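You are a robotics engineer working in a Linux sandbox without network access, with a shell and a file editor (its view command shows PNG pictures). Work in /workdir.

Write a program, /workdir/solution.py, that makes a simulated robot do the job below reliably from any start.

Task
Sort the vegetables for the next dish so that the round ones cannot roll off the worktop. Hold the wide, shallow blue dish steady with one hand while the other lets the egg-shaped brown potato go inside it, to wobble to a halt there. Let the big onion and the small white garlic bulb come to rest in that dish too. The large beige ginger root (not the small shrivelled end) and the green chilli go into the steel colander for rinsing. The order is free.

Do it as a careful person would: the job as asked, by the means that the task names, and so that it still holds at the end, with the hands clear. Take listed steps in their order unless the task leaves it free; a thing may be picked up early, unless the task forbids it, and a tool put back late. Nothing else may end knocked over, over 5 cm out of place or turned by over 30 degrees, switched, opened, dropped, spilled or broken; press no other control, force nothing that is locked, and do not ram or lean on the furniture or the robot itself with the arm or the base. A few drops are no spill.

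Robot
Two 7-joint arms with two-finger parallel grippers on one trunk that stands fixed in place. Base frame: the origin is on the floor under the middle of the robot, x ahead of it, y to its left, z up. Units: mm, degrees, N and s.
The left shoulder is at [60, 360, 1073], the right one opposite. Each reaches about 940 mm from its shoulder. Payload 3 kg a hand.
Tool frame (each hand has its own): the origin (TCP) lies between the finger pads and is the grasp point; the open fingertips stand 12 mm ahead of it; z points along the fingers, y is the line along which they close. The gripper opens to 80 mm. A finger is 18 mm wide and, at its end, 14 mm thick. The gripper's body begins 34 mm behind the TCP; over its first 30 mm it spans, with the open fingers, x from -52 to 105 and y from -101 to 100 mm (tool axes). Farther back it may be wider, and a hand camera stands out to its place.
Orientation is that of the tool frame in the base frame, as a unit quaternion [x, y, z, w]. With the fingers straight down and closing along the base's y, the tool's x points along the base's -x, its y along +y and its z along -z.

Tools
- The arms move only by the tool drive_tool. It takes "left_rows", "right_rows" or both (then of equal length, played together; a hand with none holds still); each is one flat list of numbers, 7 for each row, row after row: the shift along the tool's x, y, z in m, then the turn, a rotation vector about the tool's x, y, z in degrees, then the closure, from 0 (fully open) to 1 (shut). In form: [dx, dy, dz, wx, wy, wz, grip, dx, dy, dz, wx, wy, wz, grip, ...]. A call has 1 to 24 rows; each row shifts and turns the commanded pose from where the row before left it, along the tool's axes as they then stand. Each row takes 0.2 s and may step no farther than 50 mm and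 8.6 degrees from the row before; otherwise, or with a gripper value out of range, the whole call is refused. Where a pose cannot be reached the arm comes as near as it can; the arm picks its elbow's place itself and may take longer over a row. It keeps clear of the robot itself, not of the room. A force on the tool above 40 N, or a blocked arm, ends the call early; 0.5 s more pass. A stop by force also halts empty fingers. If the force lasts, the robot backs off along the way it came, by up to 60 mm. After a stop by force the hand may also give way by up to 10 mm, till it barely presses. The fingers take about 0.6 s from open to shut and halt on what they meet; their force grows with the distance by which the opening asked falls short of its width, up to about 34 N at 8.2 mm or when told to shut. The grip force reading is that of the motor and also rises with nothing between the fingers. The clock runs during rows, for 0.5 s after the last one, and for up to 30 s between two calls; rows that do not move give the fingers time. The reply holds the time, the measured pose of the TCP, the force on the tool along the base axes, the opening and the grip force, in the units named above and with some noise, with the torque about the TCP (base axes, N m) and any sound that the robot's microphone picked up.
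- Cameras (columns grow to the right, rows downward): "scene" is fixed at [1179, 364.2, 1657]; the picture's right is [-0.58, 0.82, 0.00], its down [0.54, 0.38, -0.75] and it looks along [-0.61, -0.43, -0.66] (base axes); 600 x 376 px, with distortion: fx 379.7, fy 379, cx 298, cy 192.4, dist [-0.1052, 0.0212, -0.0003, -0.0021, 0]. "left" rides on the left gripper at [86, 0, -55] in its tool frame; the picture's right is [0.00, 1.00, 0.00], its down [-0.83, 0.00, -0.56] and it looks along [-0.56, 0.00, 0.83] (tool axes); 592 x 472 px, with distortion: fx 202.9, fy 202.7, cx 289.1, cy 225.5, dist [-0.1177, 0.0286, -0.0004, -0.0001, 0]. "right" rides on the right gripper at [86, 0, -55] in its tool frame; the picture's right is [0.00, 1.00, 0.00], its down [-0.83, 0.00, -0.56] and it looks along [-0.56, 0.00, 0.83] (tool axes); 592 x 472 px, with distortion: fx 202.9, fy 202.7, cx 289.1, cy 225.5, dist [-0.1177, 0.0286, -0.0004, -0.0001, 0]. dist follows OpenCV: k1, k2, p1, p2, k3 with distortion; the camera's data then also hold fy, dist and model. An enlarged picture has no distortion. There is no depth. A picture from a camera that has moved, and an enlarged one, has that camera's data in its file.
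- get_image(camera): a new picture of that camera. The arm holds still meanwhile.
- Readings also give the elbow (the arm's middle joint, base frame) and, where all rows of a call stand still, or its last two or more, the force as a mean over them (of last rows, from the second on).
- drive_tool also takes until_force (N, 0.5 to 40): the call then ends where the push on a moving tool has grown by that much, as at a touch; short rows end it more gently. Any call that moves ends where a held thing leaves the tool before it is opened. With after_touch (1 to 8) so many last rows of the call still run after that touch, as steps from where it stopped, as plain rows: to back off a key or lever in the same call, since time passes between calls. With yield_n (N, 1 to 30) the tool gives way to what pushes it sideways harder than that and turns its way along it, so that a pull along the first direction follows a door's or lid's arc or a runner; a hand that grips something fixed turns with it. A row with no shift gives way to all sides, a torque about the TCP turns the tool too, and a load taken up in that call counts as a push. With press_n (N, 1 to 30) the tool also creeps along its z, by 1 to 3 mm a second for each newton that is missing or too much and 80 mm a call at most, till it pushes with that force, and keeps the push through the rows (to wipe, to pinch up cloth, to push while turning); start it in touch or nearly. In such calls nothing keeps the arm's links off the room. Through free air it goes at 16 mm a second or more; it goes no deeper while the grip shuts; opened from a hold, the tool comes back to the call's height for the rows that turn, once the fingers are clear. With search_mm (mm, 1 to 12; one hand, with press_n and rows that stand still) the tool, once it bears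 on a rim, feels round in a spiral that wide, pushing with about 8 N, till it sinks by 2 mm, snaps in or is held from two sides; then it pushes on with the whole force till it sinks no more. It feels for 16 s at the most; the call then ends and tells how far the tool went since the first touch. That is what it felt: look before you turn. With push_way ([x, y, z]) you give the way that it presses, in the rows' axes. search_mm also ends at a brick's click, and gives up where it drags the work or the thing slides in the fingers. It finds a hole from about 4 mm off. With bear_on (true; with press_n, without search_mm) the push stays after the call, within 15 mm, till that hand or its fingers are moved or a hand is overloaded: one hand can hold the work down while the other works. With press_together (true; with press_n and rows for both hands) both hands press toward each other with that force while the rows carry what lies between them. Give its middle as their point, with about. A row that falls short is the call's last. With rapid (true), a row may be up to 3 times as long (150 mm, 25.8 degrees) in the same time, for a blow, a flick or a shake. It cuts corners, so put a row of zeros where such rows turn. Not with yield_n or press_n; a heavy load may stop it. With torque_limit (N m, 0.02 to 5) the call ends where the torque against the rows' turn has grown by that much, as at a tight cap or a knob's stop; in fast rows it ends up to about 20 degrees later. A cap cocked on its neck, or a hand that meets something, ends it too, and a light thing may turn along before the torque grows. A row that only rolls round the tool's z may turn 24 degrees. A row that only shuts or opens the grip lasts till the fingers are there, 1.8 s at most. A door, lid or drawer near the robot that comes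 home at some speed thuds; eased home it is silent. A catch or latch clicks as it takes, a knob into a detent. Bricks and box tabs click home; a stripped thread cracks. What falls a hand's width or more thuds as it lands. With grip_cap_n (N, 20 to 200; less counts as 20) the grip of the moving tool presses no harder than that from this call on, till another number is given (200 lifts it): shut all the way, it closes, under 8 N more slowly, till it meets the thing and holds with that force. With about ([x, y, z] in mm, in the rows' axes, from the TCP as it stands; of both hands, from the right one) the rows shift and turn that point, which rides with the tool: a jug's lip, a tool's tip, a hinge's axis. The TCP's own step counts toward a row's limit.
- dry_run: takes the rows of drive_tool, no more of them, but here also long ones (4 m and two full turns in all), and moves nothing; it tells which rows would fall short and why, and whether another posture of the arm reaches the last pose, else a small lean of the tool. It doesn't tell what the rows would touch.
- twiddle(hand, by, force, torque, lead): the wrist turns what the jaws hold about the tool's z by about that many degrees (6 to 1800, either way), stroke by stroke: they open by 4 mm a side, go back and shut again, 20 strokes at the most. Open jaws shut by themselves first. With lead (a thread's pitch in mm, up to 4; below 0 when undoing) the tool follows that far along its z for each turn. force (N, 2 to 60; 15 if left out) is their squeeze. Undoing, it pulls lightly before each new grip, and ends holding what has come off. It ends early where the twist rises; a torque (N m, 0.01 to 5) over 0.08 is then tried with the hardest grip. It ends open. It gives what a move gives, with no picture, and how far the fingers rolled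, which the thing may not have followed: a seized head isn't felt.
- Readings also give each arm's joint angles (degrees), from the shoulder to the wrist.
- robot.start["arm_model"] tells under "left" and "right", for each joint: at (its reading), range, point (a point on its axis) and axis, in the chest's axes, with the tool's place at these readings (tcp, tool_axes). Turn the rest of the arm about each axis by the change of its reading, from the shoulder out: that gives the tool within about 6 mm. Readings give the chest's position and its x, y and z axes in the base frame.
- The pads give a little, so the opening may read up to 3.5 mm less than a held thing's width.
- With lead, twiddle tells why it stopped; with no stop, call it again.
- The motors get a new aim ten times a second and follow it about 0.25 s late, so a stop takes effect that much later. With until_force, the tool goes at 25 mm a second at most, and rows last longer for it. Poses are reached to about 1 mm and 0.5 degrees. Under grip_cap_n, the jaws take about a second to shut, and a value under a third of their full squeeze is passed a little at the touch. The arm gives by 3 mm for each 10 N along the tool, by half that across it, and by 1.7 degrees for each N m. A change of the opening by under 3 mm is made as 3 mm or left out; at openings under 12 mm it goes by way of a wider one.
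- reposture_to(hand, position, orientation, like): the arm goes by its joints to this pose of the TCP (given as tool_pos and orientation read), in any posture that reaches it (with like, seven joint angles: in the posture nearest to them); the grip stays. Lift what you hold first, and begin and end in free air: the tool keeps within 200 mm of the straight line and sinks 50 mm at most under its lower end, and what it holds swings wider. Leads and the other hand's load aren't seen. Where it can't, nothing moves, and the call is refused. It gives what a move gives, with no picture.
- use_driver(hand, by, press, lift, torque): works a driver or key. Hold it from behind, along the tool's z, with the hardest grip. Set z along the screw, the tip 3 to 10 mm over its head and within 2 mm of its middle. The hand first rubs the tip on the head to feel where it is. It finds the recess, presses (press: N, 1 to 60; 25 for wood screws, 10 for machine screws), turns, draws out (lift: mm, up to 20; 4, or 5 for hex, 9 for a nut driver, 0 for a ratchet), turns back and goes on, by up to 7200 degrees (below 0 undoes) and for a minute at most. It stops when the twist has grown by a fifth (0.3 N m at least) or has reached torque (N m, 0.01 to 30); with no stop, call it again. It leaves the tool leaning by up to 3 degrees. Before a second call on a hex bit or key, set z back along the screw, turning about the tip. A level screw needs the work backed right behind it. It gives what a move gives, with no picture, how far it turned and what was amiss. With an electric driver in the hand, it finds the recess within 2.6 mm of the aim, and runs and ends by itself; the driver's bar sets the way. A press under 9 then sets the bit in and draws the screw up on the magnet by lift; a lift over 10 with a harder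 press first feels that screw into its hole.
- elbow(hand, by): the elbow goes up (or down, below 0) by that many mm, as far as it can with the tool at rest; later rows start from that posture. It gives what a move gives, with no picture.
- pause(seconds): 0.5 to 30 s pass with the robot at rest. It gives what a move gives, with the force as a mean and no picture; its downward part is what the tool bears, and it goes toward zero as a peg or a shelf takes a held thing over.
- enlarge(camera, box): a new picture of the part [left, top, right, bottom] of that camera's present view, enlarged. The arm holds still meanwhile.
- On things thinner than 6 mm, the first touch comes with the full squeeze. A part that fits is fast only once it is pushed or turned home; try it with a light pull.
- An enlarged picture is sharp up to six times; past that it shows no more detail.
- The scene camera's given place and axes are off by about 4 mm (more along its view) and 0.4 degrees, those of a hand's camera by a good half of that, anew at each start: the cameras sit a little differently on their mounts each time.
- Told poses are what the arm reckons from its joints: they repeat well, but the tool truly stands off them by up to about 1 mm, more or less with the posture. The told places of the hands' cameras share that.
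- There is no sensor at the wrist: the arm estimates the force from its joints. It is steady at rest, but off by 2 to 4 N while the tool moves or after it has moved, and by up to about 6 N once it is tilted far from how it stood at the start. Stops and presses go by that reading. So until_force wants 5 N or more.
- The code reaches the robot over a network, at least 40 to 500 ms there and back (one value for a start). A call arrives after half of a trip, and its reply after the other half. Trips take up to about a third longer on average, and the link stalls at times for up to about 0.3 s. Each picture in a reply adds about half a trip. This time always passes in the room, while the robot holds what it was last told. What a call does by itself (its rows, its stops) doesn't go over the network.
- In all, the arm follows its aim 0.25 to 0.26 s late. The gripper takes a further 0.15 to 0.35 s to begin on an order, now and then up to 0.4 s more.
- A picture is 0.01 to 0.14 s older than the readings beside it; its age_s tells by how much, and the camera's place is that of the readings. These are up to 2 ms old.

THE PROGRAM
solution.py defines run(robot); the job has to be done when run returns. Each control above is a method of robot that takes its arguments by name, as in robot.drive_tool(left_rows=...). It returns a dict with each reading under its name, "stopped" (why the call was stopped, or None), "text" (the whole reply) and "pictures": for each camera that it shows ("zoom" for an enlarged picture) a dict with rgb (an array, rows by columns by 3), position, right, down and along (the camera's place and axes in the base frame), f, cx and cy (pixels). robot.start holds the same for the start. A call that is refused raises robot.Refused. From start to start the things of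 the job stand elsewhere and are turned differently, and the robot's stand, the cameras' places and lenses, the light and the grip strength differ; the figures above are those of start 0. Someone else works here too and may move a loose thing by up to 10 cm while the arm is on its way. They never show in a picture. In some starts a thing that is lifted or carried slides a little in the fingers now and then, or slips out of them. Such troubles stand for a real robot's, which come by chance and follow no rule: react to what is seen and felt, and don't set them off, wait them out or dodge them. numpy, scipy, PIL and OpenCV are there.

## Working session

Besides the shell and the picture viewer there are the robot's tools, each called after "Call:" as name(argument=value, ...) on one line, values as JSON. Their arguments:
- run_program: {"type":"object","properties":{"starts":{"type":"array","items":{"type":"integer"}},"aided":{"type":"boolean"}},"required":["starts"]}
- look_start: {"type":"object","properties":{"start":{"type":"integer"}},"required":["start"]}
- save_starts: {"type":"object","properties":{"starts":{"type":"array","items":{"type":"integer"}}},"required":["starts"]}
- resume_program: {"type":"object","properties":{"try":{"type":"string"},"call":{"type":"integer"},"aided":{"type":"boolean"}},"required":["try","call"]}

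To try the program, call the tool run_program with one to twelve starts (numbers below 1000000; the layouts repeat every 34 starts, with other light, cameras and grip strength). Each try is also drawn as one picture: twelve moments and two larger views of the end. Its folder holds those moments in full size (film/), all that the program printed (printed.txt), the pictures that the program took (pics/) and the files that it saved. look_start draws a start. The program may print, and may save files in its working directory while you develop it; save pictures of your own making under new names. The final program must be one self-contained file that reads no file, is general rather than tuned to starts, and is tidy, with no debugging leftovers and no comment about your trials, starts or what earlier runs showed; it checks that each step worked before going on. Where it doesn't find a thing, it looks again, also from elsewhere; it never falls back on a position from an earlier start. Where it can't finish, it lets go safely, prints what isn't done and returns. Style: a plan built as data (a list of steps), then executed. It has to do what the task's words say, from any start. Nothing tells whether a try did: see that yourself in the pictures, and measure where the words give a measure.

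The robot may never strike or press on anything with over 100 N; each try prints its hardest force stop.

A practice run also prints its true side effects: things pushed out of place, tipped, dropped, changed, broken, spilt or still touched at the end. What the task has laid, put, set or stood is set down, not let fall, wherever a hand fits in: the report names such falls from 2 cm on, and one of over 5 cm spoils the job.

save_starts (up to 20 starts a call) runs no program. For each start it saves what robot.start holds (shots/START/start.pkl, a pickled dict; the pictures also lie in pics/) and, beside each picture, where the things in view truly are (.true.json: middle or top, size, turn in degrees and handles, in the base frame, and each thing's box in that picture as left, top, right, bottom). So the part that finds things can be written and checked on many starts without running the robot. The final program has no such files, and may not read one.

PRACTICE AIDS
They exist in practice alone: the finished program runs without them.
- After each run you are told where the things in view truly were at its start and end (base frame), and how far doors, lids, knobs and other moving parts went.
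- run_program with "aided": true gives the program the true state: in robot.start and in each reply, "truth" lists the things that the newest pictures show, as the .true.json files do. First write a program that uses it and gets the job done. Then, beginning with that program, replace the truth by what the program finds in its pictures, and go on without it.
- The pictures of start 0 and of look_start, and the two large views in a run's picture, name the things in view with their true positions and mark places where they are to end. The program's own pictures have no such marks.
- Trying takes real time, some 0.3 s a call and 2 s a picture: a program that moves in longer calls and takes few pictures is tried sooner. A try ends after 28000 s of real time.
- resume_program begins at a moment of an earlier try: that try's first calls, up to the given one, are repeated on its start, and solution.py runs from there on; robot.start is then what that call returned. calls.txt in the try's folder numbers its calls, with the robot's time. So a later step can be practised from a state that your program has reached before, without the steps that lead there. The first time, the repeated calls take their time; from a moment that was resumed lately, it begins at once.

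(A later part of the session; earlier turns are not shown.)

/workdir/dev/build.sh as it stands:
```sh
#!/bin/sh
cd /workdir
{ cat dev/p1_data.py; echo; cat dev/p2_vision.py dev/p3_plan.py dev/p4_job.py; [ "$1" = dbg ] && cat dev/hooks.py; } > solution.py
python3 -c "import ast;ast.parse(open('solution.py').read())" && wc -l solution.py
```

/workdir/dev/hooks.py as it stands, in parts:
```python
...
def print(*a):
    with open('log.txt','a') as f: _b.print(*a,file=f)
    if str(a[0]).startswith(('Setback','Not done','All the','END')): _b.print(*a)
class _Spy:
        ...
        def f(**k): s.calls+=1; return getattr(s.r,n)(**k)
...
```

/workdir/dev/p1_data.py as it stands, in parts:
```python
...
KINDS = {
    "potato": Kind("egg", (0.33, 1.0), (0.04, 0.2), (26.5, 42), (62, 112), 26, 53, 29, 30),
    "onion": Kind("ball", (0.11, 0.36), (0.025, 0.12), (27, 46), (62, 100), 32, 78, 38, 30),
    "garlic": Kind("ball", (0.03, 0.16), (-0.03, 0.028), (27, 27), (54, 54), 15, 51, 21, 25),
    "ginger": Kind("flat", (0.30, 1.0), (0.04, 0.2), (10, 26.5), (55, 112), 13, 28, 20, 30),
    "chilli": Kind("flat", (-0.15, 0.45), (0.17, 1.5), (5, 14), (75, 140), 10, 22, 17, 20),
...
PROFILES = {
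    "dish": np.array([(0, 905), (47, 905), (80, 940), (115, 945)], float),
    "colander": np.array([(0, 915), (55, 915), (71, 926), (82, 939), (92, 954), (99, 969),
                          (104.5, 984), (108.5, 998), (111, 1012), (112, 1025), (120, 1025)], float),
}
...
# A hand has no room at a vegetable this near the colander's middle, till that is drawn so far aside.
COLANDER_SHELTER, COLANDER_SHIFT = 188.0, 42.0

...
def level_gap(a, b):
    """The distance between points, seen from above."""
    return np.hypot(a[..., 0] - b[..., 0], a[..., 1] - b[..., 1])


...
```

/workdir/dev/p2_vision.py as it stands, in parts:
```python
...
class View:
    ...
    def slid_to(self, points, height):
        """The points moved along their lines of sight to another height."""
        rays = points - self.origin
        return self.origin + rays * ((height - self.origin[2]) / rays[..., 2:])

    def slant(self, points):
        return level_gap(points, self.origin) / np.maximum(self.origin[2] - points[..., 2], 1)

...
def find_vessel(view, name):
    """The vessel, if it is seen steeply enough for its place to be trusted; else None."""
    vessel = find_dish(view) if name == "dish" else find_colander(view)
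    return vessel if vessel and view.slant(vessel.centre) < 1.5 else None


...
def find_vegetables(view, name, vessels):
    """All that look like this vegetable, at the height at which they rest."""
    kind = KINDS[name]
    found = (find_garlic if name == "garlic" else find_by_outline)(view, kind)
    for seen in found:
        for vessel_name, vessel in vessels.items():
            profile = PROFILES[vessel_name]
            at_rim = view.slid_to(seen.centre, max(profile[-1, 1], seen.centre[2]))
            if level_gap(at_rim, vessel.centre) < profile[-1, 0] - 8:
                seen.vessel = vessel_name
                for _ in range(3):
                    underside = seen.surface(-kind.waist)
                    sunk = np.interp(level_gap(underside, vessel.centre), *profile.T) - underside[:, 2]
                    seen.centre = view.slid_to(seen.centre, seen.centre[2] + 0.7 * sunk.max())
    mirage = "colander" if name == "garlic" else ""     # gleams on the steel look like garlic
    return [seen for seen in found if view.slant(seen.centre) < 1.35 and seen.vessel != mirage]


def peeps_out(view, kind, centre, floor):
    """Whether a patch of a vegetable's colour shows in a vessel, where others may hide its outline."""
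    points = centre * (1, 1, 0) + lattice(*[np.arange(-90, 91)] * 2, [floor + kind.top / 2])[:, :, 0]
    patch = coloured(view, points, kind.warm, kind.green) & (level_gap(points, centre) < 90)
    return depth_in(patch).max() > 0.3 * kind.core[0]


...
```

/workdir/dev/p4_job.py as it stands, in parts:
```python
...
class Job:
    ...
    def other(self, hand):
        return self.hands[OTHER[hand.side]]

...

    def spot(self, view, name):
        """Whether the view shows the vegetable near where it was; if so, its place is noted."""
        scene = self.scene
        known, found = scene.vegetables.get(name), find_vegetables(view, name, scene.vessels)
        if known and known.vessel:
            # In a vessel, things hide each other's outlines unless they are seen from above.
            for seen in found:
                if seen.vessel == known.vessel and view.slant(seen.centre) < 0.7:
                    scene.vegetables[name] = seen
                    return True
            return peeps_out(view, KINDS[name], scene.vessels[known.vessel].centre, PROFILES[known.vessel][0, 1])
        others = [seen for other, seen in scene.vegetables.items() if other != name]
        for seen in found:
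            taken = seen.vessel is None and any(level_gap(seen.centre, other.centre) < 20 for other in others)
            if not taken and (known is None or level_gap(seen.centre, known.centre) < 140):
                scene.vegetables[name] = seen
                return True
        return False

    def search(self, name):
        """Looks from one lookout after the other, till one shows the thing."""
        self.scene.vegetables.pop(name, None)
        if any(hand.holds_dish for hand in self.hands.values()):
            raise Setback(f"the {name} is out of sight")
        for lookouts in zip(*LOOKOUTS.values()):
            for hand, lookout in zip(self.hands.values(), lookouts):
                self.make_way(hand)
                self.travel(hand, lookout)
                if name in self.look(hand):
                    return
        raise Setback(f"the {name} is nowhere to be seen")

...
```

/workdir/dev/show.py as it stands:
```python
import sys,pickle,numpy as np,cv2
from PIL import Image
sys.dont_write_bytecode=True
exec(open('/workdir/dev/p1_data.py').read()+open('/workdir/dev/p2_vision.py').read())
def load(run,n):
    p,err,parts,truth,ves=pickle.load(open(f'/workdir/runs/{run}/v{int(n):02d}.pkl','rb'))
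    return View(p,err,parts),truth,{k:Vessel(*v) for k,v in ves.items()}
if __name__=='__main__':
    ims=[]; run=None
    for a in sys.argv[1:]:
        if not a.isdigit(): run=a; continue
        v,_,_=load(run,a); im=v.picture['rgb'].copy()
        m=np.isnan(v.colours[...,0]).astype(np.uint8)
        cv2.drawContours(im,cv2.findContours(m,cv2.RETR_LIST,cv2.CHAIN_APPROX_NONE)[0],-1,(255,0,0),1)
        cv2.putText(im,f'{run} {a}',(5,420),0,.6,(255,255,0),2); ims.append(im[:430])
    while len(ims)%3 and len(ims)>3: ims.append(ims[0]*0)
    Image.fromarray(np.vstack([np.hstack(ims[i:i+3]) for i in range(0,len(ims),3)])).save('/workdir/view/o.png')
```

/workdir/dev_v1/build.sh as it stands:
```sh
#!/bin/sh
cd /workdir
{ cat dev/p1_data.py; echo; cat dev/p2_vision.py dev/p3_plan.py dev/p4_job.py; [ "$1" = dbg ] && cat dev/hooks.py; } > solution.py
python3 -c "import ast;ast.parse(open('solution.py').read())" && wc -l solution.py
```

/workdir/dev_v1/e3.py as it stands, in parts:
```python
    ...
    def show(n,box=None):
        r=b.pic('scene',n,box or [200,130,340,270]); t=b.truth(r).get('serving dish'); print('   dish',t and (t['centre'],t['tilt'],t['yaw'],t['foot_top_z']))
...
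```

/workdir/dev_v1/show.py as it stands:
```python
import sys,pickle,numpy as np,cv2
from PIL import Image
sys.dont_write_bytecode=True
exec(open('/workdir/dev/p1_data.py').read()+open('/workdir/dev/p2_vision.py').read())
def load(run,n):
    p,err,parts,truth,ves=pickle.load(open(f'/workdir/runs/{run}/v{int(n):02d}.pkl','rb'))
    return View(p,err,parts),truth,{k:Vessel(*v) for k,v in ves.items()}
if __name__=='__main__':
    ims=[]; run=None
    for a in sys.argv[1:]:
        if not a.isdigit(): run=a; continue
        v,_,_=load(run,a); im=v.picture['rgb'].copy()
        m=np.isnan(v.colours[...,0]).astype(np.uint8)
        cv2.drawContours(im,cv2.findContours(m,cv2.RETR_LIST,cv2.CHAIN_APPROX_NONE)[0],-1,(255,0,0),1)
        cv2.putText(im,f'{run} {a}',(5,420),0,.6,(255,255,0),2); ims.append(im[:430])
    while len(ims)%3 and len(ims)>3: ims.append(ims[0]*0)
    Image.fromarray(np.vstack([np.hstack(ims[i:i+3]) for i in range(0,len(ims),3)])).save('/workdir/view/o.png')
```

View /workdir/view/o.png

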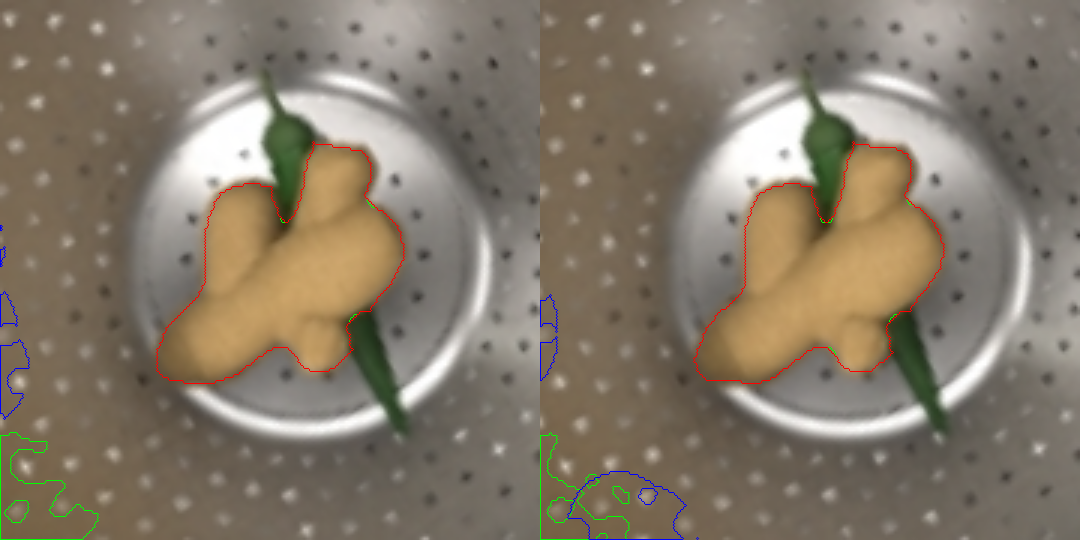

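```bash
cd /workdir && python3 - <<'EOF'
p='dev/p2_vision.py'; s=open(p).read()
old=s[s.index('''    mirage = "colander" if'''):s.index("def peeps_out")]
new='''    found = [seen for seen in found if view.slant(seen.centre) < 1.35 and not is_mirage(name, seen)]
    return sorted(found, key=lambda seen: seen.vessel is not None)


def is_mirage(name, seen):
    """The colander's steel gleams like garlic, and its wall mirrors brown higher up than a thing can rest."""
    return seen.vessel == "colander" and (name == "garlic" or seen.centre[2] > 975)


'''
s=s.replace(old,new).replace('"""All that look like this vegetable, at the height at which they rest."""','"""All that look like this vegetable, at the height at which they rest; those on the worktop first."""')
open(p,'w').write(s)
p='dev/p4_job.py'; s=open(p).read()
old=s[s.index("    def spot(self"):s.index("    def search(self")]
new='''    def spot(self, view, name):
        """Whether the view shows the vegetable near where it was; if so, its place is noted."""
        scene = self.scene
        known = scene.vegetables.get(name)
        others = [seen for other, seen in scene.vegetables.items() if other != name]
        for seen in find_vegetables(view, name, scene.vessels):
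            if known and (seen.vessel != known.vessel or level_gap(seen.centre, known.centre) > 140):
                continue
            if seen.vessel is None and any(level_gap(seen.centre, other.centre) < 20 for other in others):
                continue
            # In a vessel, things hide each other's outlines unless they are seen from above.
            if known is None or known.vessel is None or view.slant(seen.centre) < 0.7:
                scene.vegetables[name] = seen
            return True
        if known is None or known.vessel is None:
            return False
        return peeps_out(view, KINDS[name], scene.vessels[known.vessel].centre, PROFILES[known.vessel][0, 1])

'''
s=s.replace(old,new); open(p,'w').write(s)
p='dev/p1_data.py'; s=open(p).read()
s=s.replace("188.0, 42.0","188.0, 40.0"); open(p,'w').write(s)
EOF
cat > dev/t_all.py <<'EOF'
import sys,glob,os; sys.path.insert(0,'/workdir/dev')
exec(open('/workdir/dev/show.py').read().split("if __name__")[0])
TN={'potato':'potato','onion':'onion','garlic':'garlic bulb','ginger':'ginger root','chilli':'chilli'}
from multiprocessing import Pool
def one(f):
    run=f.split('/')[-2]; n=int(os.path.basename(f)[1:-4]); out=[]
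    view,tr,ves=load(run,n)
    if view.origin[2]>1500 or view.origin[2]<1020 or not tr: return out
    for k in PROFILES:
        v=find_vessel(view,k)
        if v: ves[k]=v
    for name in KINDS:
        t=tr.get(TN[name])
        for i,s in enumerate(find_vegetables(view,name,ves)):
            d=999 if t is None else level_gap(view.slid_to(s.centre,t['centre'][2]),np.array(t['centre']))
            out.append((run,n,name,i,s.vessel,s.centre.round().astype(int).tolist(),int(d),round(float(view.slant(s.centre)),2)))
    return out
if __name__=='__main__':
    files=sorted(sum([glob.glob(f'/workdir/runs/{p}*/v*.pkl') for p in sys.argv[1:]],[]))
    rows=sum(Pool(2).map(one,files),[]); pickle.dump(rows,open('/tmp/all_rows.pkl','wb'))
    print(len(files),'views',len(rows),'sightings; highest true in colander',max(r[5][2] for r in rows if r[4]=='colander' and r[6]<25))
    bad=[r for r in rows if r[6]>=30]; print(len(bad),'false')
    for r in bad[:45]: print(*r)
EOF
export OMP_NUM_THREADS=1; time python3 dev/t_all.py 013 015 016 017
```

```text
816 views 1007 sightings; highest true in colander 931
10 false
013_start12 47 ginger 0 dish [718, -68, 933] 416 1.11
013_start14 42 ginger 0 dish [666, -60, 931] 428 1.03
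013_start15 5 garlic 0 None [467, -409, 915] 693 1.09
013_start9 46 ginger 0 dish [770, -46, 925] 460 1.07
013_start9 50 ginger 0 dish [770, -46, 925] 460 1.07
013_start9 52 ginger 0 dish [771, -38, 930] 454 0.75
013_start9 56 ginger 0 dish [773, -41, 925] 459 0.96
013_start9 60 ginger 0 dish [770, -46, 925] 460 1.07
016_start38 45 ginger 0 dish [719, -94, 929] 491 0.7
016_start38 46 ginger 0 dish [718, -94, 929] 491 0.69
real	3m54.539s
user	6m54.198s
sys	0m37.393s
```

```bash
cd /workdir && python3 - <<'EOF'
p='dev/p4_job.py'; s=open(p).read()
old='''            if seen.vessel is None and any(level_gap'''
new='''            if seen.vessel != "colander" and any(level_gap'''
assert old in s; open(p,'w').write(s.replace(old,new))
EOF
dev/build.sh dbg
```

```text
1439 solution.py
```

Call:
run_program(starts=[40,41,42,43,44,45,46,47], aided=true)

```text
start 40: the program ran to its end; ended at 302 s after 152 calls; force stops 0; side effects: none; picture: runs/018_start40/film.png
truly, at the start (base frame, mm): potato middle [731.0, 302.0, 926.0], turned -32.0 degrees; serving dish middle [690.0, -100.0, 922.0], turned -90.0 degrees; onion middle [721.0, 155.0, 939.0], turned 10.0 degrees; garlic bulb middle [592.0, 66.0, 926.0], turned -173.0 degrees; ginger root middle [763.0, -320.0, 914.0], turned 10.0 degrees; colander middle [680.0, -530.0, 962.0], turned -90.0 degrees; chilli middle [625.0, -298.0, 911.0], turned -21.0 degrees
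truly, at the end (base frame, mm): potato middle [716.0, -95.0, 932.0], turned -72.0 degrees; serving dish middle [690.0, -102.0, 922.0], turned -90.0 degrees; onion middle [651.0, -71.0, 963.0], turned -35.0 degrees; garlic bulb middle [661.0, -115.0, 933.0], turned -158.0 degrees; ginger root middle [680.0, -500.0, 942.0], turned -21.0 degrees; colander middle [679.0, -529.0, 962.0], turned -90.0 degrees; chilli middle [679.0, -528.0, 933.0], turned -57.0 degrees; middle burner knob middle [877.0, -400.0, 917.0], turned to 0.0 degrees (shut 0.0, open 170.0); left burner knob middle [877.0, -280.0, 917.0], turned to 0.0 degrees (shut 0.0, open 170.0); kitchen scale tare button middle [895.0, 393.0, 919.0], slid to -0.0 (shut 0.0, open 2.0); whole chayote middle [940.0, 120.0, 952.0], turned -150.0 degrees; whole chayote middle [1000.0, 240.0, 955.0], turned -65.0 degrees; wooden board middle [980.0, 165.0, 911.0], turned -88.0 degrees; red silicone spatula middle [993.0, -499.0, 912.0], turned -82.0 degrees; kitchen scale middle [980.0, 450.0, 909.0], turned -89.0 degrees
truly, parts that move: middle burner knob turns from 0 (shut) to 170 (open) degrees: 0 at the start, 0 to 0 on the way, 0 at the end; left burner knob turns from 0 (shut) to 170 (open) degrees: 0 at the start, 0 to 0 on the way, 0 at the end; kitchen scale tare button slides from 0 (shut) to 2 (open) mm: -0 at the start, -0 to -0 on the way, -0 at the end; store cupboard door turns from 0 (shut) to 108 (open) degrees: 0 at the start, 0 to 0 on the way, 0 at the end; right burner knob turns from 0 (shut) to 170 (open) degrees: 0 at the start, 0 to 0 on the way, 0 at the end
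All the vegetables are sorted.
END potato r27 z932 garlic r32 z933 onion r50 z963

start 41: the program ran to its end; ended at 612 s after 291 calls; force stops 0; side effects: none; picture: runs/018_start41/film.png
truly, at the start (base frame, mm): potato middle [648.0, 157.0, 926.0], turned -45.0 degrees; serving dish middle [740.0, -50.0, 922.0], turned -90.0 degrees; onion middle [817.0, 336.0, 939.0], turned -3.0 degrees; garlic bulb middle [686.0, 291.0, 926.0], turned 70.0 degrees; ginger root middle [821.0, -237.0, 914.0], turned 83.0 degrees; colander middle [730.0, -480.0, 962.0], turned -90.0 degrees; chilli middle [705.0, -243.0, 911.0], turned 49.0 degrees
truly, at the end (base frame, mm): potato middle [763.0, -43.0, 936.0], turned -80.0 degrees; serving dish middle [740.0, -52.0, 922.0], turned -90.0 degrees; onion middle [704.0, -16.0, 970.0], turned -30.0 degrees; garlic bulb middle [713.0, -60.0, 932.0], turned 90.0 degrees; ginger root middle [728.0, -486.0, 942.0], turned 46.0 degrees; colander middle [730.0, -480.0, 962.0], turned -90.0 degrees; chilli middle [716.0, -470.0, 933.0], turned 46.0 degrees; middle burner knob middle [927.0, -350.0, 917.0], turned to 0.0 degrees (shut 0.0, open 170.0); left burner knob middle [927.0, -230.0, 917.0], turned to 0.0 degrees (shut 0.0, open 170.0); whole chayote middle [990.0, 171.0, 952.0], turned -150.0 degrees; kitchen scale tare button middle [945.0, 444.0, 919.0], slid to -0.0 (shut 0.0, open 2.0); whole chayote middle [1050.0, 290.0, 955.0], turned -65.0 degrees; wooden board middle [1030.0, 215.0, 911.0], turned -88.0 degrees
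truly, parts that move: middle burner knob turns from 0 (shut) to 170 (open) degrees: 0 at the start, 0 to 0 on the way, 0 at the end; left burner knob turns from 0 (shut) to 170 (open) degrees: 0 at the start, 0 to 0 on the way, 0 at the end; kitchen scale tare button slides from 0 (shut) to 2 (open) mm: -0 at the start, -0 to -0 on the way, -0 at the end; store cupboard door turns from 0 (shut) to 108 (open) degrees: 0 at the start, 0 to 0 on the way, 0 at the end; right burner knob turns from 0 (shut) to 170 (open) degrees: 0 at the start, 0 to 0 on the way, 0 at the end
Setback: the way into the dish is blocked
Setback: the way into the dish is blocked
Setback: the way into the dish is blocked
All the vegetables are sorted.
END potato r25 z936 garlic r28 z932 onion r51 z970

start 42: the program ran to its end; ended at 285 s after 151 calls; force stops 0; side effects: none; picture: runs/018_start42/film.png
truly, at the start (base frame, mm): potato middle [714.0, 468.0, 926.0], turned 166.0 degrees; serving dish middle [667.0, -12.0, 922.0], turned -93.0 degrees; onion middle [596.0, 256.0, 939.0], turned 62.0 degrees; garlic bulb middle [792.0, 173.0, 926.0], turned 85.0 degrees; ginger root middle [783.0, -204.0, 914.0], turned -103.0 degrees; colander middle [680.0, -430.0, 962.0], turned -90.0 degrees; chilli middle [629.0, -168.0, 911.0], turned -8.0 degrees
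truly, at the end (base frame, mm): potato middle [691.0, -26.0, 935.0], turned 83.0 degrees; serving dish middle [668.0, -14.0, 922.0], turned -94.0 degrees; onion middle [642.0, 29.0, 968.0], turned -12.0 degrees; garlic bulb middle [639.0, -20.0, 933.0], turned 51.0 degrees; ginger root middle [686.0, -439.0, 946.0], turned -154.0 degrees; colander middle [680.0, -430.0, 962.0], turned -90.0 degrees; chilli middle [680.0, -430.0, 931.0], turned 88.0 degrees; middle burner knob middle [877.0, -300.0, 917.0], turned to 0.0 degrees (shut 0.0, open 170.0); whole chayote middle [940.0, 220.0, 952.0], turned -150.0 degrees; left burner knob middle [877.0, -180.0, 917.0], turned to 0.0 degrees (shut 0.0, open 170.0); wooden board middle [980.0, 265.0, 911.0], turned -88.0 degrees; whole chayote middle [1000.0, 340.0, 955.0], turned -65.0 degrees; kitchen scale tare button middle [895.0, 493.0, 919.0], slid to -0.0 (shut 0.0, open 2.0); red silicone spatula middle [993.0, -399.0, 912.0], turned -82.0 degrees; turner middle [990.0, 35.0, 910.0], turned 0.0 degrees
truly, parts that move: middle burner knob turns from 0 (shut) to 170 (open) degrees: 0 at the start, 0 to 0 on the way, 0 at the end; left burner knob turns from 0 (shut) to 170 (open) degrees: 0 at the start, 0 to 0 on the way, 0 at the end; kitchen scale tare button slides from 0 (shut) to 2 (open) mm: -0 at the start, -0 to -0 on the way, -0 at the end; store cupboard door turns from 0 (shut) to 108 (open) degrees: 0 at the start, 0 to 0 on the way, 0 at the end; right burner knob turns from 0 (shut) to 170 (open) degrees: 0 at the start, 0 to 0 on the way, 0 at the end
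Setback: the chilli slipped out of the right hand
All the vegetables are sorted.
END potato r26 z935 garlic r30 z933 onion r50 z968

start 43: the program ran to its end; ended at 345 s after 156 calls; force stops 0; side effects: none; picture: runs/018_start43/film.png
truly, at the start (base frame, mm): potato middle [663.0, 297.0, 926.0], turned 52.0 degrees; serving dish middle [740.0, -50.0, 922.0], turned -90.0 degrees; onion middle [816.0, 377.0, 939.0], turned -136.0 degrees; garlic bulb middle [723.0, 164.0, 926.0], turned 117.0 degrees; ginger root middle [764.0, -260.0, 914.0], turned 77.0 degrees; colander middle [730.0, -480.0, 962.0], turned -90.0 degrees; chilli middle [660.0, -240.0, 911.0], turned -90.0 degrees
truly, at the end (base frame, mm): potato middle [760.0, -34.0, 934.0], turned -55.0 degrees; serving dish middle [740.0, -50.0, 922.0], turned -90.0 degrees; onion middle [760.0, -100.0, 971.0], turned -94.0 degrees; garlic bulb middle [716.0, -66.0, 933.0], turned 83.0 degrees; ginger root middle [718.0, -474.0, 944.0], turned 129.0 degrees; colander middle [730.0, -480.0, 962.0], turned -90.0 degrees; chilli middle [738.0, -481.0, 931.0], turned -125.0 degrees; middle burner knob middle [927.0, -350.0, 917.0], turned to 0.0 degrees (shut 0.0, open 170.0); left burner knob middle [927.0, -230.0, 917.0], turned to 0.0 degrees (shut 0.0, open 170.0); whole chayote middle [990.0, 170.0, 952.0], turned -150.0 degrees; kitchen scale tare button middle [945.0, 443.0, 919.0], slid to -0.0 (shut 0.0, open 2.0); whole chayote middle [1050.0, 290.0, 955.0], turned -65.0 degrees; wooden board middle [1030.0, 215.0, 911.0], turned -88.0 degrees
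truly, parts that move: kitchen scale tare button slides from 0 (shut) to 2 (open) mm: -0 at the start, -0 to -0 on the way, -0 at the end; middle burner knob turns from 0 (shut) to 170 (open) degrees: 0 at the start, 0 to 0 on the way, 0 at the end; left burner knob turns from 0 (shut) to 170 (open) degrees: 0 at the start, 0 to 0 on the way, 0 at the end; store cupboard door turns from 0 (shut) to 108 (open) degrees: 0 at the start, 0 to 0 on the way, 0 at the end; right burner knob turns from 0 (shut) to 170 (open) degrees: 0 at the start, 0 to 0 on the way, 0 at the end
All the vegetables are sorted.
END potato r26 z934 garlic r29 z933 onion r54 z971

start 44: the program ran to its end; ended at 284 s after 155 calls; force stops 0; side effects: none; picture: runs/018_start44/film.png
truly, at the start (base frame, mm): potato middle [558.0, 180.0, 926.0], turned -50.0 degrees; serving dish middle [640.0, -100.0, 922.0], turned -90.0 degrees; onion middle [688.0, 191.0, 939.0], turned 27.0 degrees; garlic bulb middle [695.0, 71.0, 926.0], turned 48.0 degrees; ginger root middle [735.0, -290.0, 914.0], turned 58.0 degrees; colander middle [630.0, -530.0, 962.0], turned -90.0 degrees; chilli middle [547.0, -336.0, 911.0], turned 178.0 degrees; middle burner knob middle [827.0, -400.0, 917.0], turned to 0.0 degrees (shut 0.0, open 170.0)
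truly, at the end (base frame, mm): potato middle [631.0, -65.0, 941.0], turned 9.0 degrees; serving dish middle [639.0, -102.0, 922.0], turned -90.0 degrees; onion middle [665.0, -116.0, 946.0], turned -93.0 degrees; garlic bulb middle [617.0, -120.0, 932.0], turned -8.0 degrees; ginger root middle [608.0, -536.0, 944.0], turned 61.0 degrees; colander middle [630.0, -530.0, 962.0], turned -90.0 degrees; chilli middle [629.0, -541.0, 933.0], turned 110.0 degrees; middle burner knob middle [827.0, -400.0, 917.0], turned to 0.0 degrees (shut 0.0, open 170.0); left burner knob middle [827.0, -280.0, 917.0], turned to 0.0 degrees (shut 0.0, open 170.0); whole chayote middle [890.0, 121.0, 952.0], turned -150.0 degrees; kitchen scale tare button middle [845.0, 394.0, 919.0], slid to -0.0 (shut 0.0, open 2.0); whole chayote middle [950.0, 240.0, 955.0], turned -65.0 degrees; wooden board middle [930.0, 165.0, 911.0], turned -88.0 degrees; red silicone spatula middle [943.0, -499.0, 912.0], turned -82.0 degrees; kitchen scale middle [930.0, 450.0, 909.0], turned -89.0 degrees
truly, parts that move: middle burner knob turns from 0 (shut) to 170 (open) degrees: 0 at the start, 0 to 0 on the way, 0 at the end; left burner knob turns from 0 (shut) to 170 (open) degrees: 0 at the start, 0 to 0 on the way, 0 at the end; kitchen scale tare button slides from 0 (shut) to 2 (open) mm: -0 at the start, -0 to -0 on the way, -0 at the end; store cupboard door turns from 0 (shut) to 108 (open) degrees: 0 at the start, 0 to 0 on the way, 0 at the end; right burner knob turns from 0 (shut) to 170 (open) degrees: 0 at the start, 0 to 0 on the way, 0 at the end
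All the vegetables are sorted.
END potato r38 z941 garlic r28 z932 onion r30 z946

start 45: the program ran to its end; ended at 303 s after 154 calls; force stops 0; side effects: none; picture: runs/018_start45/film.png
truly, at the start (base frame, mm): potato middle [688.0, 445.0, 926.0], turned 66.0 degrees; serving dish middle [690.0, -50.0, 922.0], turned -90.0 degrees; onion middle [602.0, 244.0, 939.0], turned -101.0 degrees; garlic bulb middle [805.0, 145.0, 926.0], turned 3.0 degrees; ginger root middle [719.0, -373.0, 914.0], turned 131.0 degrees; colander middle [656.0, -601.0, 962.0], turned 86.0 degrees; chilli middle [634.0, -227.0, 911.0], turned -146.0 degrees
truly, at the end (base frame, mm): potato middle [714.0, -45.0, 935.0], turned -82.0 degrees; serving dish middle [690.0, -52.0, 922.0], turned -90.0 degrees; onion middle [653.0, -9.0, 963.0], turned -152.0 degrees; garlic bulb middle [661.0, -64.0, 933.0], turned -21.0 degrees; ginger root middle [656.0, -601.0, 945.0], turned 128.0 degrees; colander middle [656.0, -601.0, 962.0], turned 86.0 degrees; chilli middle [670.0, -591.0, 932.0], turned -61.0 degrees; middle burner knob middle [877.0, -350.0, 917.0], turned to 0.0 degrees (shut 0.0, open 170.0); whole chayote middle [940.0, 171.0, 952.0], turned -150.0 degrees; left burner knob middle [877.0, -230.0, 917.0], turned to 0.0 degrees (shut 0.0, open 170.0); kitchen scale tare button middle [895.0, 444.0, 919.0], slid to -0.0 (shut 0.0, open 2.0); whole chayote middle [1000.0, 290.0, 955.0], turned -65.0 degrees; wooden board middle [980.0, 215.0, 911.0], turned -88.0 degrees; red silicone spatula middle [993.0, -449.0, 912.0], turned -82.0 degrees
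truly, parts that move: middle burner knob turns from 0 (shut) to 170 (open) degrees: 0 at the start, 0 to 0 on the way, 0 at the end; left burner knob turns from 0 (shut) to 170 (open) degrees: 0 at the start, 0 to 0 on the way, 0 at the end; kitchen scale tare button slides from 0 (shut) to 2 (open) mm: -0 at the start, -0 to -0 on the way, -0 at the end; store cupboard door turns from 0 (shut) to 108 (open) degrees: 0 at the start, 0 to 0 on the way, 0 at the end; right burner knob turns from 0 (shut) to 170 (open) degrees: 0 at the start, 0 to 0 on the way, 0 at the end
All the vegetables are sorted.
END potato r25 z935 garlic r31 z933 onion r57 z963

start 46: the program ran to its end; ended at 263 s after 155 calls; force stops 0; side effects: none; picture: runs/018_start46/film.png
truly, at the start (base frame, mm): potato middle [632.0, 261.0, 926.0], turned -53.0 degrees; serving dish middle [690.0, -50.0, 922.0], turned -90.0 degrees; onion middle [755.0, 329.0, 939.0], turned 33.0 degrees; garlic bulb middle [593.0, 110.0, 926.0], turned -171.0 degrees; ginger root middle [713.0, -262.0, 914.0], turned -156.0 degrees; colander middle [680.0, -480.0, 962.0], turned -90.0 degrees; chilli middle [591.0, -252.0, 911.0], turned -120.0 degrees
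truly, at the end (base frame, mm): potato middle [712.0, -55.0, 934.0], turned -86.0 degrees; serving dish middle [690.0, -53.0, 922.0], turned -90.0 degrees; onion middle [661.0, -9.0, 964.0], turned -102.0 degrees; garlic bulb middle [658.0, -63.0, 934.0], turned -177.0 degrees; ginger root middle [672.0, -481.0, 947.0], turned -128.0 degrees; colander middle [680.0, -480.0, 962.0], turned -90.0 degrees; chilli middle [685.0, -471.0, 932.0], turned -65.0 degrees; middle burner knob middle [877.0, -350.0, 917.0], turned to 0.0 degrees (shut 0.0, open 170.0); whole chayote middle [940.0, 170.0, 952.0], turned -150.0 degrees; left burner knob middle [877.0, -230.0, 917.0], turned to 0.0 degrees (shut 0.0, open 170.0); kitchen scale tare button middle [895.0, 443.0, 919.0], slid to -0.0 (shut 0.0, open 2.0); whole chayote middle [1000.0, 290.0, 955.0], turned -65.0 degrees; wooden board middle [980.0, 215.0, 911.0], turned -88.0 degrees; red silicone spatula middle [993.0, -449.0, 912.0], turned -82.0 degrees
truly, parts that move: middle burner knob turns from 0 (shut) to 170 (open) degrees: 0 at the start, 0 to 0 on the way, 0 at the end; left burner knob turns from 0 (shut) to 170 (open) degrees: 0 at the start, 0 to 0 on the way, 0 at the end; kitchen scale tare button slides from 0 (shut) to 2 (open) mm: -0 at the start, -0 to -0 on the way, -0 at the end; store cupboard door turns from 0 (shut) to 108 (open) degrees: 0 at the start, 0 to 0 on the way, 0 at the end; right burner knob turns from 0 (shut) to 170 (open) degrees: 0 at the start, 0 to 0 on the way, 0 at the end
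All the vegetables are sorted.
END potato r22 z934 garlic r34 z934 onion r53 z964

start 47: the program ran to its end; ended at 279 s after 153 calls; force stops 0; side effects: none; picture: runs/018_start47/film.png
truly, at the start (base frame, mm): potato middle [669.0, 430.0, 926.0], turned -131.0 degrees; serving dish middle [715.0, -16.0, 922.0], turned -101.0 degrees; onion middle [781.0, 188.0, 939.0], turned -167.0 degrees; garlic bulb middle [727.0, 312.0, 926.0], turned -116.0 degrees; ginger root middle [813.0, -246.0, 914.0], turned 98.0 degrees; colander middle [698.0, -514.0, 962.0], turned 87.0 degrees; chilli middle [685.0, -254.0, 911.0], turned 130.0 degrees
truly, at the end (base frame, mm): potato middle [739.0, -20.0, 934.0], turned 105.0 degrees; serving dish middle [715.0, -18.0, 922.0], turned -102.0 degrees; onion middle [691.0, 29.0, 973.0], turned 159.0 degrees; garlic bulb middle [682.0, -28.0, 935.0], turned -148.0 degrees; ginger root middle [694.0, -509.0, 938.0], turned 22.0 degrees; colander middle [698.0, -514.0, 962.0], turned 87.0 degrees; chilli middle [729.0, -524.0, 936.0], turned -116.0 degrees; middle burner knob middle [927.0, -350.0, 917.0], turned to 0.0 degrees (shut 0.0, open 170.0); left burner knob middle [927.0, -230.0, 917.0], turned to 0.0 degrees (shut 0.0, open 170.0); whole chayote middle [990.0, 170.0, 952.0], turned -150.0 degrees; kitchen scale tare button middle [945.0, 443.0, 919.0], slid to -0.0 (shut 0.0, open 2.0); whole chayote middle [1050.0, 290.0, 955.0], turned -65.0 degrees; wooden board middle [1030.0, 215.0, 911.0], turned -88.0 degrees
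truly, parts that move: kitchen scale tare button slides from 0 (shut) to 2 (open) mm: -0 at the start, -0 to -0 on the way, -0 at the end; middle burner knob turns from 0 (shut) to 170 (open) degrees: 0 at the start, 0 to 0 on the way, 0 at the end; left burner knob turns from 0 (shut) to 170 (open) degrees: 0 at the start, 0 to 0 on the way, 0 at the end; store cupboard door turns from 0 (shut) to 108 (open) degrees: 0 at the start, 0 to 0 on the way, 0 at the end; right burner knob turns from 0 (shut) to 170 (open) degrees: 0 at the start, 0 to 0 on the way, 0 at the end
All the vegetables are sorted.
END potato r24 z934 garlic r34 z935 onion r53 z973
```

```bash
cd /workdir && awk '/== Step\(vegetable=.potato/{f=1} f' runs/018_start41/log.txt | sed 's/ j\[.*el[-0-9]*//' | grep -E "==|LOOK|choose_rel|has_moved|Setback|STOP|OFF" | cut -c1-150 | head -60; echo; awk '/Setback/{print; exit} 1' runs/018_start42/log.txt | sed 's/ j\[.*el[-0-9]*//' | tail -12 | cut -c1-150;  awk '/Setback/{f=1} f' runs/018_start42/log.txt | sed 's/ j\[.*el[-0-9]*//' | head -12 | cut -c1-150
```

```text
== Step(vegetable='potato', vessel='dish', seat=None, steadied=True)
LOOK v30 right dish~[-1.2 -0.5] garlic@dis~[-0.6 -1.5]
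LOOK v32 right dish~[-1.2 -0.2] garlic@dis~[-0.6 -1.3]
has_moved dish {} False views 34 34
LOOK v35 left dish~[-1.2  1.8] garlic@dis~[-0.6 -0.3] onion~[-2.5 -1.1] potato~[ 0.3 -0.2]
LOOK v36 left dish~[-1.2  1.8] garlic@dis~[-0.6 -0.3] potato~[-0.2  0.1]
choose_release left ['potato'] [744.7 -18.9 959.8 -90.  -30.    0. ] open 77 cost 0.0 w None  (4.3s)
has_moved dish {'if_unseen': True} False views 37 36
has_moved dish {} False views 37 36
LOOK v37 left dish~[-0.2  1.2] garlic@dis~[2.4 2.2] potato@dis~[-17.4  27.6]
LOOK v38 left dish~[-0.2  1.2] garlic@dis~[2.4 2.2] potato@dis~[-17.4  27.6]
LOOK v39 right dish~[-0.8 -0.5] garlic@dis~[ 0.2 -1.3] potato@dis~[-17.9  25.8]
== Step(vegetable='onion', vessel='dish', seat=None, steadied=False)
LOOK v40 left onion~[0.9 1.3]
LOOK v41 left onion~[0.8 1.5]
choose_release left ['onion'] [754.5 -97.9 967.1 -45.  -30.    0. ] open 80 cost 0.0 w None  (2.2s)
has_moved dish {'if_unseen': True} False views 42 43
  #137 t272.7 l n5 {'until_force': 7.0} -> [ 755.   -98.  1000.9  -45.   -29.9    0. ] w71.3 g30.4 F[1.2, -2.3, 0.4] STOP stopped in row 3 (left hand)
LOOK v44 left dish~[-0.2  0. ] garlic@dis~[ 3.4 -5.8] potato@dis~[-17.4  25.3]
choose_release left ['onion'] [761.  -97.4 968.5 -45.  -30.    0. ] open 80 cost 0.0 w None  (1.9s)
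has_moved dish {'if_unseen': False} False views 45 46
  #145 t287.3 l n5 {'until_force': 7.0} -> [ 761.1  -97.4 1000.5  -44.8  -29.9    0.2] w71.3 g30.3 F[0.7, -1.5, -0.8] STOP stopped in row 3 (left hand
LOOK v47 left dish~[-0.2  0. ] garlic@dis~[ 1.2 -7.8] potato@dis~[-17.4  24.3]
choose_release left ['onion'] [755.  -97.4 966.6 -45.  -30.    0. ] open 80 cost 0.0 w None  (1.9s)
has_moved dish {'if_unseen': False} False views 48 49
  #153 t302.5 l n5 {'until_force': 7.0} -> [754.8 -97.8 999.9 -45.1 -30.1  -0.1] w71.3 g30.2 F[0.9, -1.3, 0.3] STOP stopped in row 3 (left hand): the 
LOOK v50 left dish~[-0.2  0. ] garlic@dis~[ 2.4 -4.8] potato@dis~[-17.4  24.3]
Setback: the way into the dish is blocked
LOOK v51 left dish~[ 0.5 -0.5] garlic@dis~[ 3.2 -5.3] onion~[-4.  -0.6] potato@dis~[-16.6  23.8]
LOOK v52 right chilli@col~[ 3.  -0.1] colander~[-0.5  0.8] dish~[-3.  0.] garlic@dis~[-0.3 -4.8] ginger@col~[ 6.7 -2.6] potato@dis~[-20.1  24.3]
== Step(vegetable='onion', vessel='dish', seat=None, steadied=False)
LOOK v54 left onion~[-0.1  1.6]
LOOK v55 left onion~[0.  1.9]
choose_release left ['onion'] [752.5 -97.3 967.6 -45.  -30.    0. ] open 80 cost 0.0 w None  (2.0s)
has_moved dish {'if_unseen': True} False views 56 57
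  #182 t368.1 l n5 {'until_force': 7.0} -> [752.7 -97.4 999.3 -44.9 -29.9  -0.1] w71.5 g30.5 F[0.7, -2.3, -1.2] STOP stopped in row 3 (left hand): the
LOOK v58 left dish~[-0.5  0.5] garlic@dis~[ 3.3 -4. ] potato@dis~[-17.6  24.8]
choose_release left ['onion'] [755.  -96.8 965.8 -45.  -30.    0. ] open 80 cost 0.0 w None  (1.8s)
has_moved dish {'if_unseen': False} False views 59 60
  #190 t382.8 l n5 {'until_force': 7.0} -> [755.2 -97.4 999.6 -44.9 -30.3   0.2] w71.5 g30.6 F[1.5, -0.8, 1.5] STOP stopped in row 3 (left hand): the 
LOOK v61 left dish~[-0.2  0. ] garlic@dis~[ 1.5 -4.8] potato@dis~[-16.4  24.3]
choose_release left ['onion'] [755.2 -97.3 965.9 -45.  -30.    0. ] open 80 cost 0.0 w None  (1.9s)
has_moved dish {'if_unseen': False} False views 62 63
  #198 t397.6 l n5 {'until_force': 7.0} -> [754.8 -97.5 999.2 -45.2 -30.3   0.1] w71.3 g30.0 F[-0.1, -1.4, 2.7] STOP stopped in row 3 (left hand): the
LOOK v64 left dish~[-0.5  0.2] garlic@dis~[ 1.5 -6.6] potato@dis~[-16.6  23.6]
Setback: the way into the dish is blocked
LOOK v65 left dish~[ 0.5 -0.5] garlic@dis~[ 2.5 -7.3] onion~[-4.6 -0.3] potato@dis~[-15.6  22.8]
LOOK v66 right chilli@col~[ 2.8 -0.4] colander~[-1.8 -0.2] dish~[-3.  0.] garlic@dis~[-1.  -6.8] ginger@col~[ 6.6 -2.8] potato@dis~[-19.1  23.3]
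== Step(vegetable='onion', vessel='dish', seat=None, steadied=False)
LOOK v68 left onion~[-0.4  2.2]
LOOK v69 left onion~[-0.5  2.1]
choose_release left ['onion'] [752.2 -97.3 966.5 -45.  -30.    0. ] open 80 cost 0.0 w None  (1.9s)
has_moved dish {'if_unseen': True} False views 70 71
  #227 t463.2 l n5 {'until_force': 7.0} -> [752.6 -97.8 998.7 -44.9 -30.1   0.1] w71.3 g30.1 F[0.8, -1.9, -1.0] STOP stopped in row 3 (left hand): the
LOOK v72 left dish~[-0.5  0.2] garlic@dis~[ 0.9 -3.9] potato@dis~[-16.6  22.6]
choose_release left ['onion'] [754.7 -97.  966.4 -45.  -30.    0. ] open 80 cost 0.0 w None  (2.0s)
has_moved dish {'if_unseen': False} False views 73 74
  #235 t477.9 l n5 {'until_force': 7.0} -> [755.  -97.7 999.  -44.9 -30.1   0.1] w71.3 g29.3 F[1.2, -1.1, 1.7] STOP stopped in row 3 (left hand): the 
LOOK v75 left dish~[-0.2  0.2] garlic@dis~[ 2.4 -5.6] potato@dis~[-16.4  21.6]
choose_release left ['onion'] [754.9 -97.  966.4 -45.  -30.    0. ] open 80 cost 0.0 w None  (2.0s)

  #14 t21.1 r n8 {'until_force': 7.0} -> [ 628.3 -170.   921.9  -15.2    0.2  -12. ] w39.9 g0.1 F[0.9, 0.4, 0.5] 
  #15 t23.2 r n1 {'grip_cap_n': 20} -> [ 628.3 -170.   921.9  -15.2    0.2  -12.1] w14.5 g18.2 F[0.9, 0.3, 0.6] 
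  #16 t24.4 r n3  -> [ 628.3 -170.   921.9  -15.2    0.2  -12.1] w14.5 g18.4 F[0.9, 0.2, 0.6] 
  #17 t25.9 r n4  -> [ 628.  -170.1  942.1  -15.2    0.2  -12. ] w14.5 g18.2 F[0.5, 0.4, 0.0] 
  #18 t29.3 r n14  -> [ 628.3 -169.9 1080.   -15.2    0.2  -12.1] w14.5 g17.8 F[0.8, -0.8, -0.2] 
choose_release right ['chilli'] [ 678.1 -430.7  954.1  105.     0.     0. ] open 28 cost 0.0 w None  (0.2s)
  #19 t35.0 r n24  -> [ 670.9 -389.5 1080.4   85.7   -1.6    0.5] w14.5 g18.2 F[0.0, 1.0, 0.2] 
  #20 t37.2 r n5  -> [ 678.6 -431.  1080.5  104.8    0.4    0. ] w13.9 g16.9 F[1.1, -0.1, 0.6] 
   truth moved chilli [ 629. -168.  911.] [ 678. -431. 1068.] tilt 18
has_moved colander {'if_unseen': True} False views 8 8
  #22 t42.8 r n13 {'until_force': 7.0} -> [ 677.8 -429.7  966.4  105.1   -0.    -0.2] w0.0 g17.7 F[-0.4, 0.9, 0.5]d thing left the tool; the commanded
Setback: the chilli slipped out of the right hand
Setback: the chilli slipped out of the right hand
  #23 t43.9 r n1  -> [ 677.9 -429.2  966.2  105.2    0.1   -0.1] w13.0 g0.0 F[-0.5, 1.0, 0.4] 
  #24 t45.3 r n4  -> [ 677.9 -429.2  966.3  105.2    0.1   -0.1] w13.0 g0.0 F[-0.4, 1.0, 0.4] 
  #25 t47.2 r n6  -> [ 677.5 -429.6 1065.5  105.1    0.1   -0.1] w13.0 g0.1 F[-0.6, 0.4, -0.1] 
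  #26 t49.0 r n1  -> [ 677.5 -429.5 1065.5  105.1    0.1   -0.1] w80.0 g0.0 F[-0.6, 0.5, -0.1] 
  #27 t53.1 r n17  -> [ 690.4 -349.9 1179.6   -0.1    8.3   -0.2] w80.0 g0.1 F[-0.6, -0.2, -2.3] 
   truth moved chilli [ 678. -431. 1068.] [ 680. -431.  931.] tilt 69
LOOK v09 left dish~[-1. -1.] garlic~[-0.8 -0.8] onion~[ 0.3 -0.1] potato~[-3.4 -0.4]
LOOK v10 right chilli@col~[-1.6 -0.9] colander~[-1.  -0.5] dish~[ 0.5 -2.2] ginger~[-2.4 -6.4]
  SCENE v11 (array([ 0.2, -0.2]), '')
== Step(vegetable='chilli', vessel='colander', seat=None, steadied=False)
== Step(vegetable='ginger', vessel='colander', seat=None, steadied=False)
```

```bash
cd /workdir && python3 dev/t_dbg.py 018_start41 potato 37 39 51
```

```text
37 origin [ 746.8   81.6 1070.1] truth [764. -49. 937.] slant 0.9896504775939747
   core 28.2 inview True len 104 plump 1.00 [763.1 -68.5 926. ]
   found [(array([761.7, -55.9, 938.2]), 'dish')]
39 origin [ 625.3  -19.7 1128. ] truth [764. -49. 937.] slant 0.7424101263324039
   core 25.2 inview True len 94 plump 1.01 [770.9 -56.  926. ]
   found []
51 origin [ 614.4  250.4 1235.3] truth [764. -47. 937.] slant 1.1160885271935537
   core 25.0 inview True len 90 plump 1.00 [769.  -66.6 926. ]
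   found []
```

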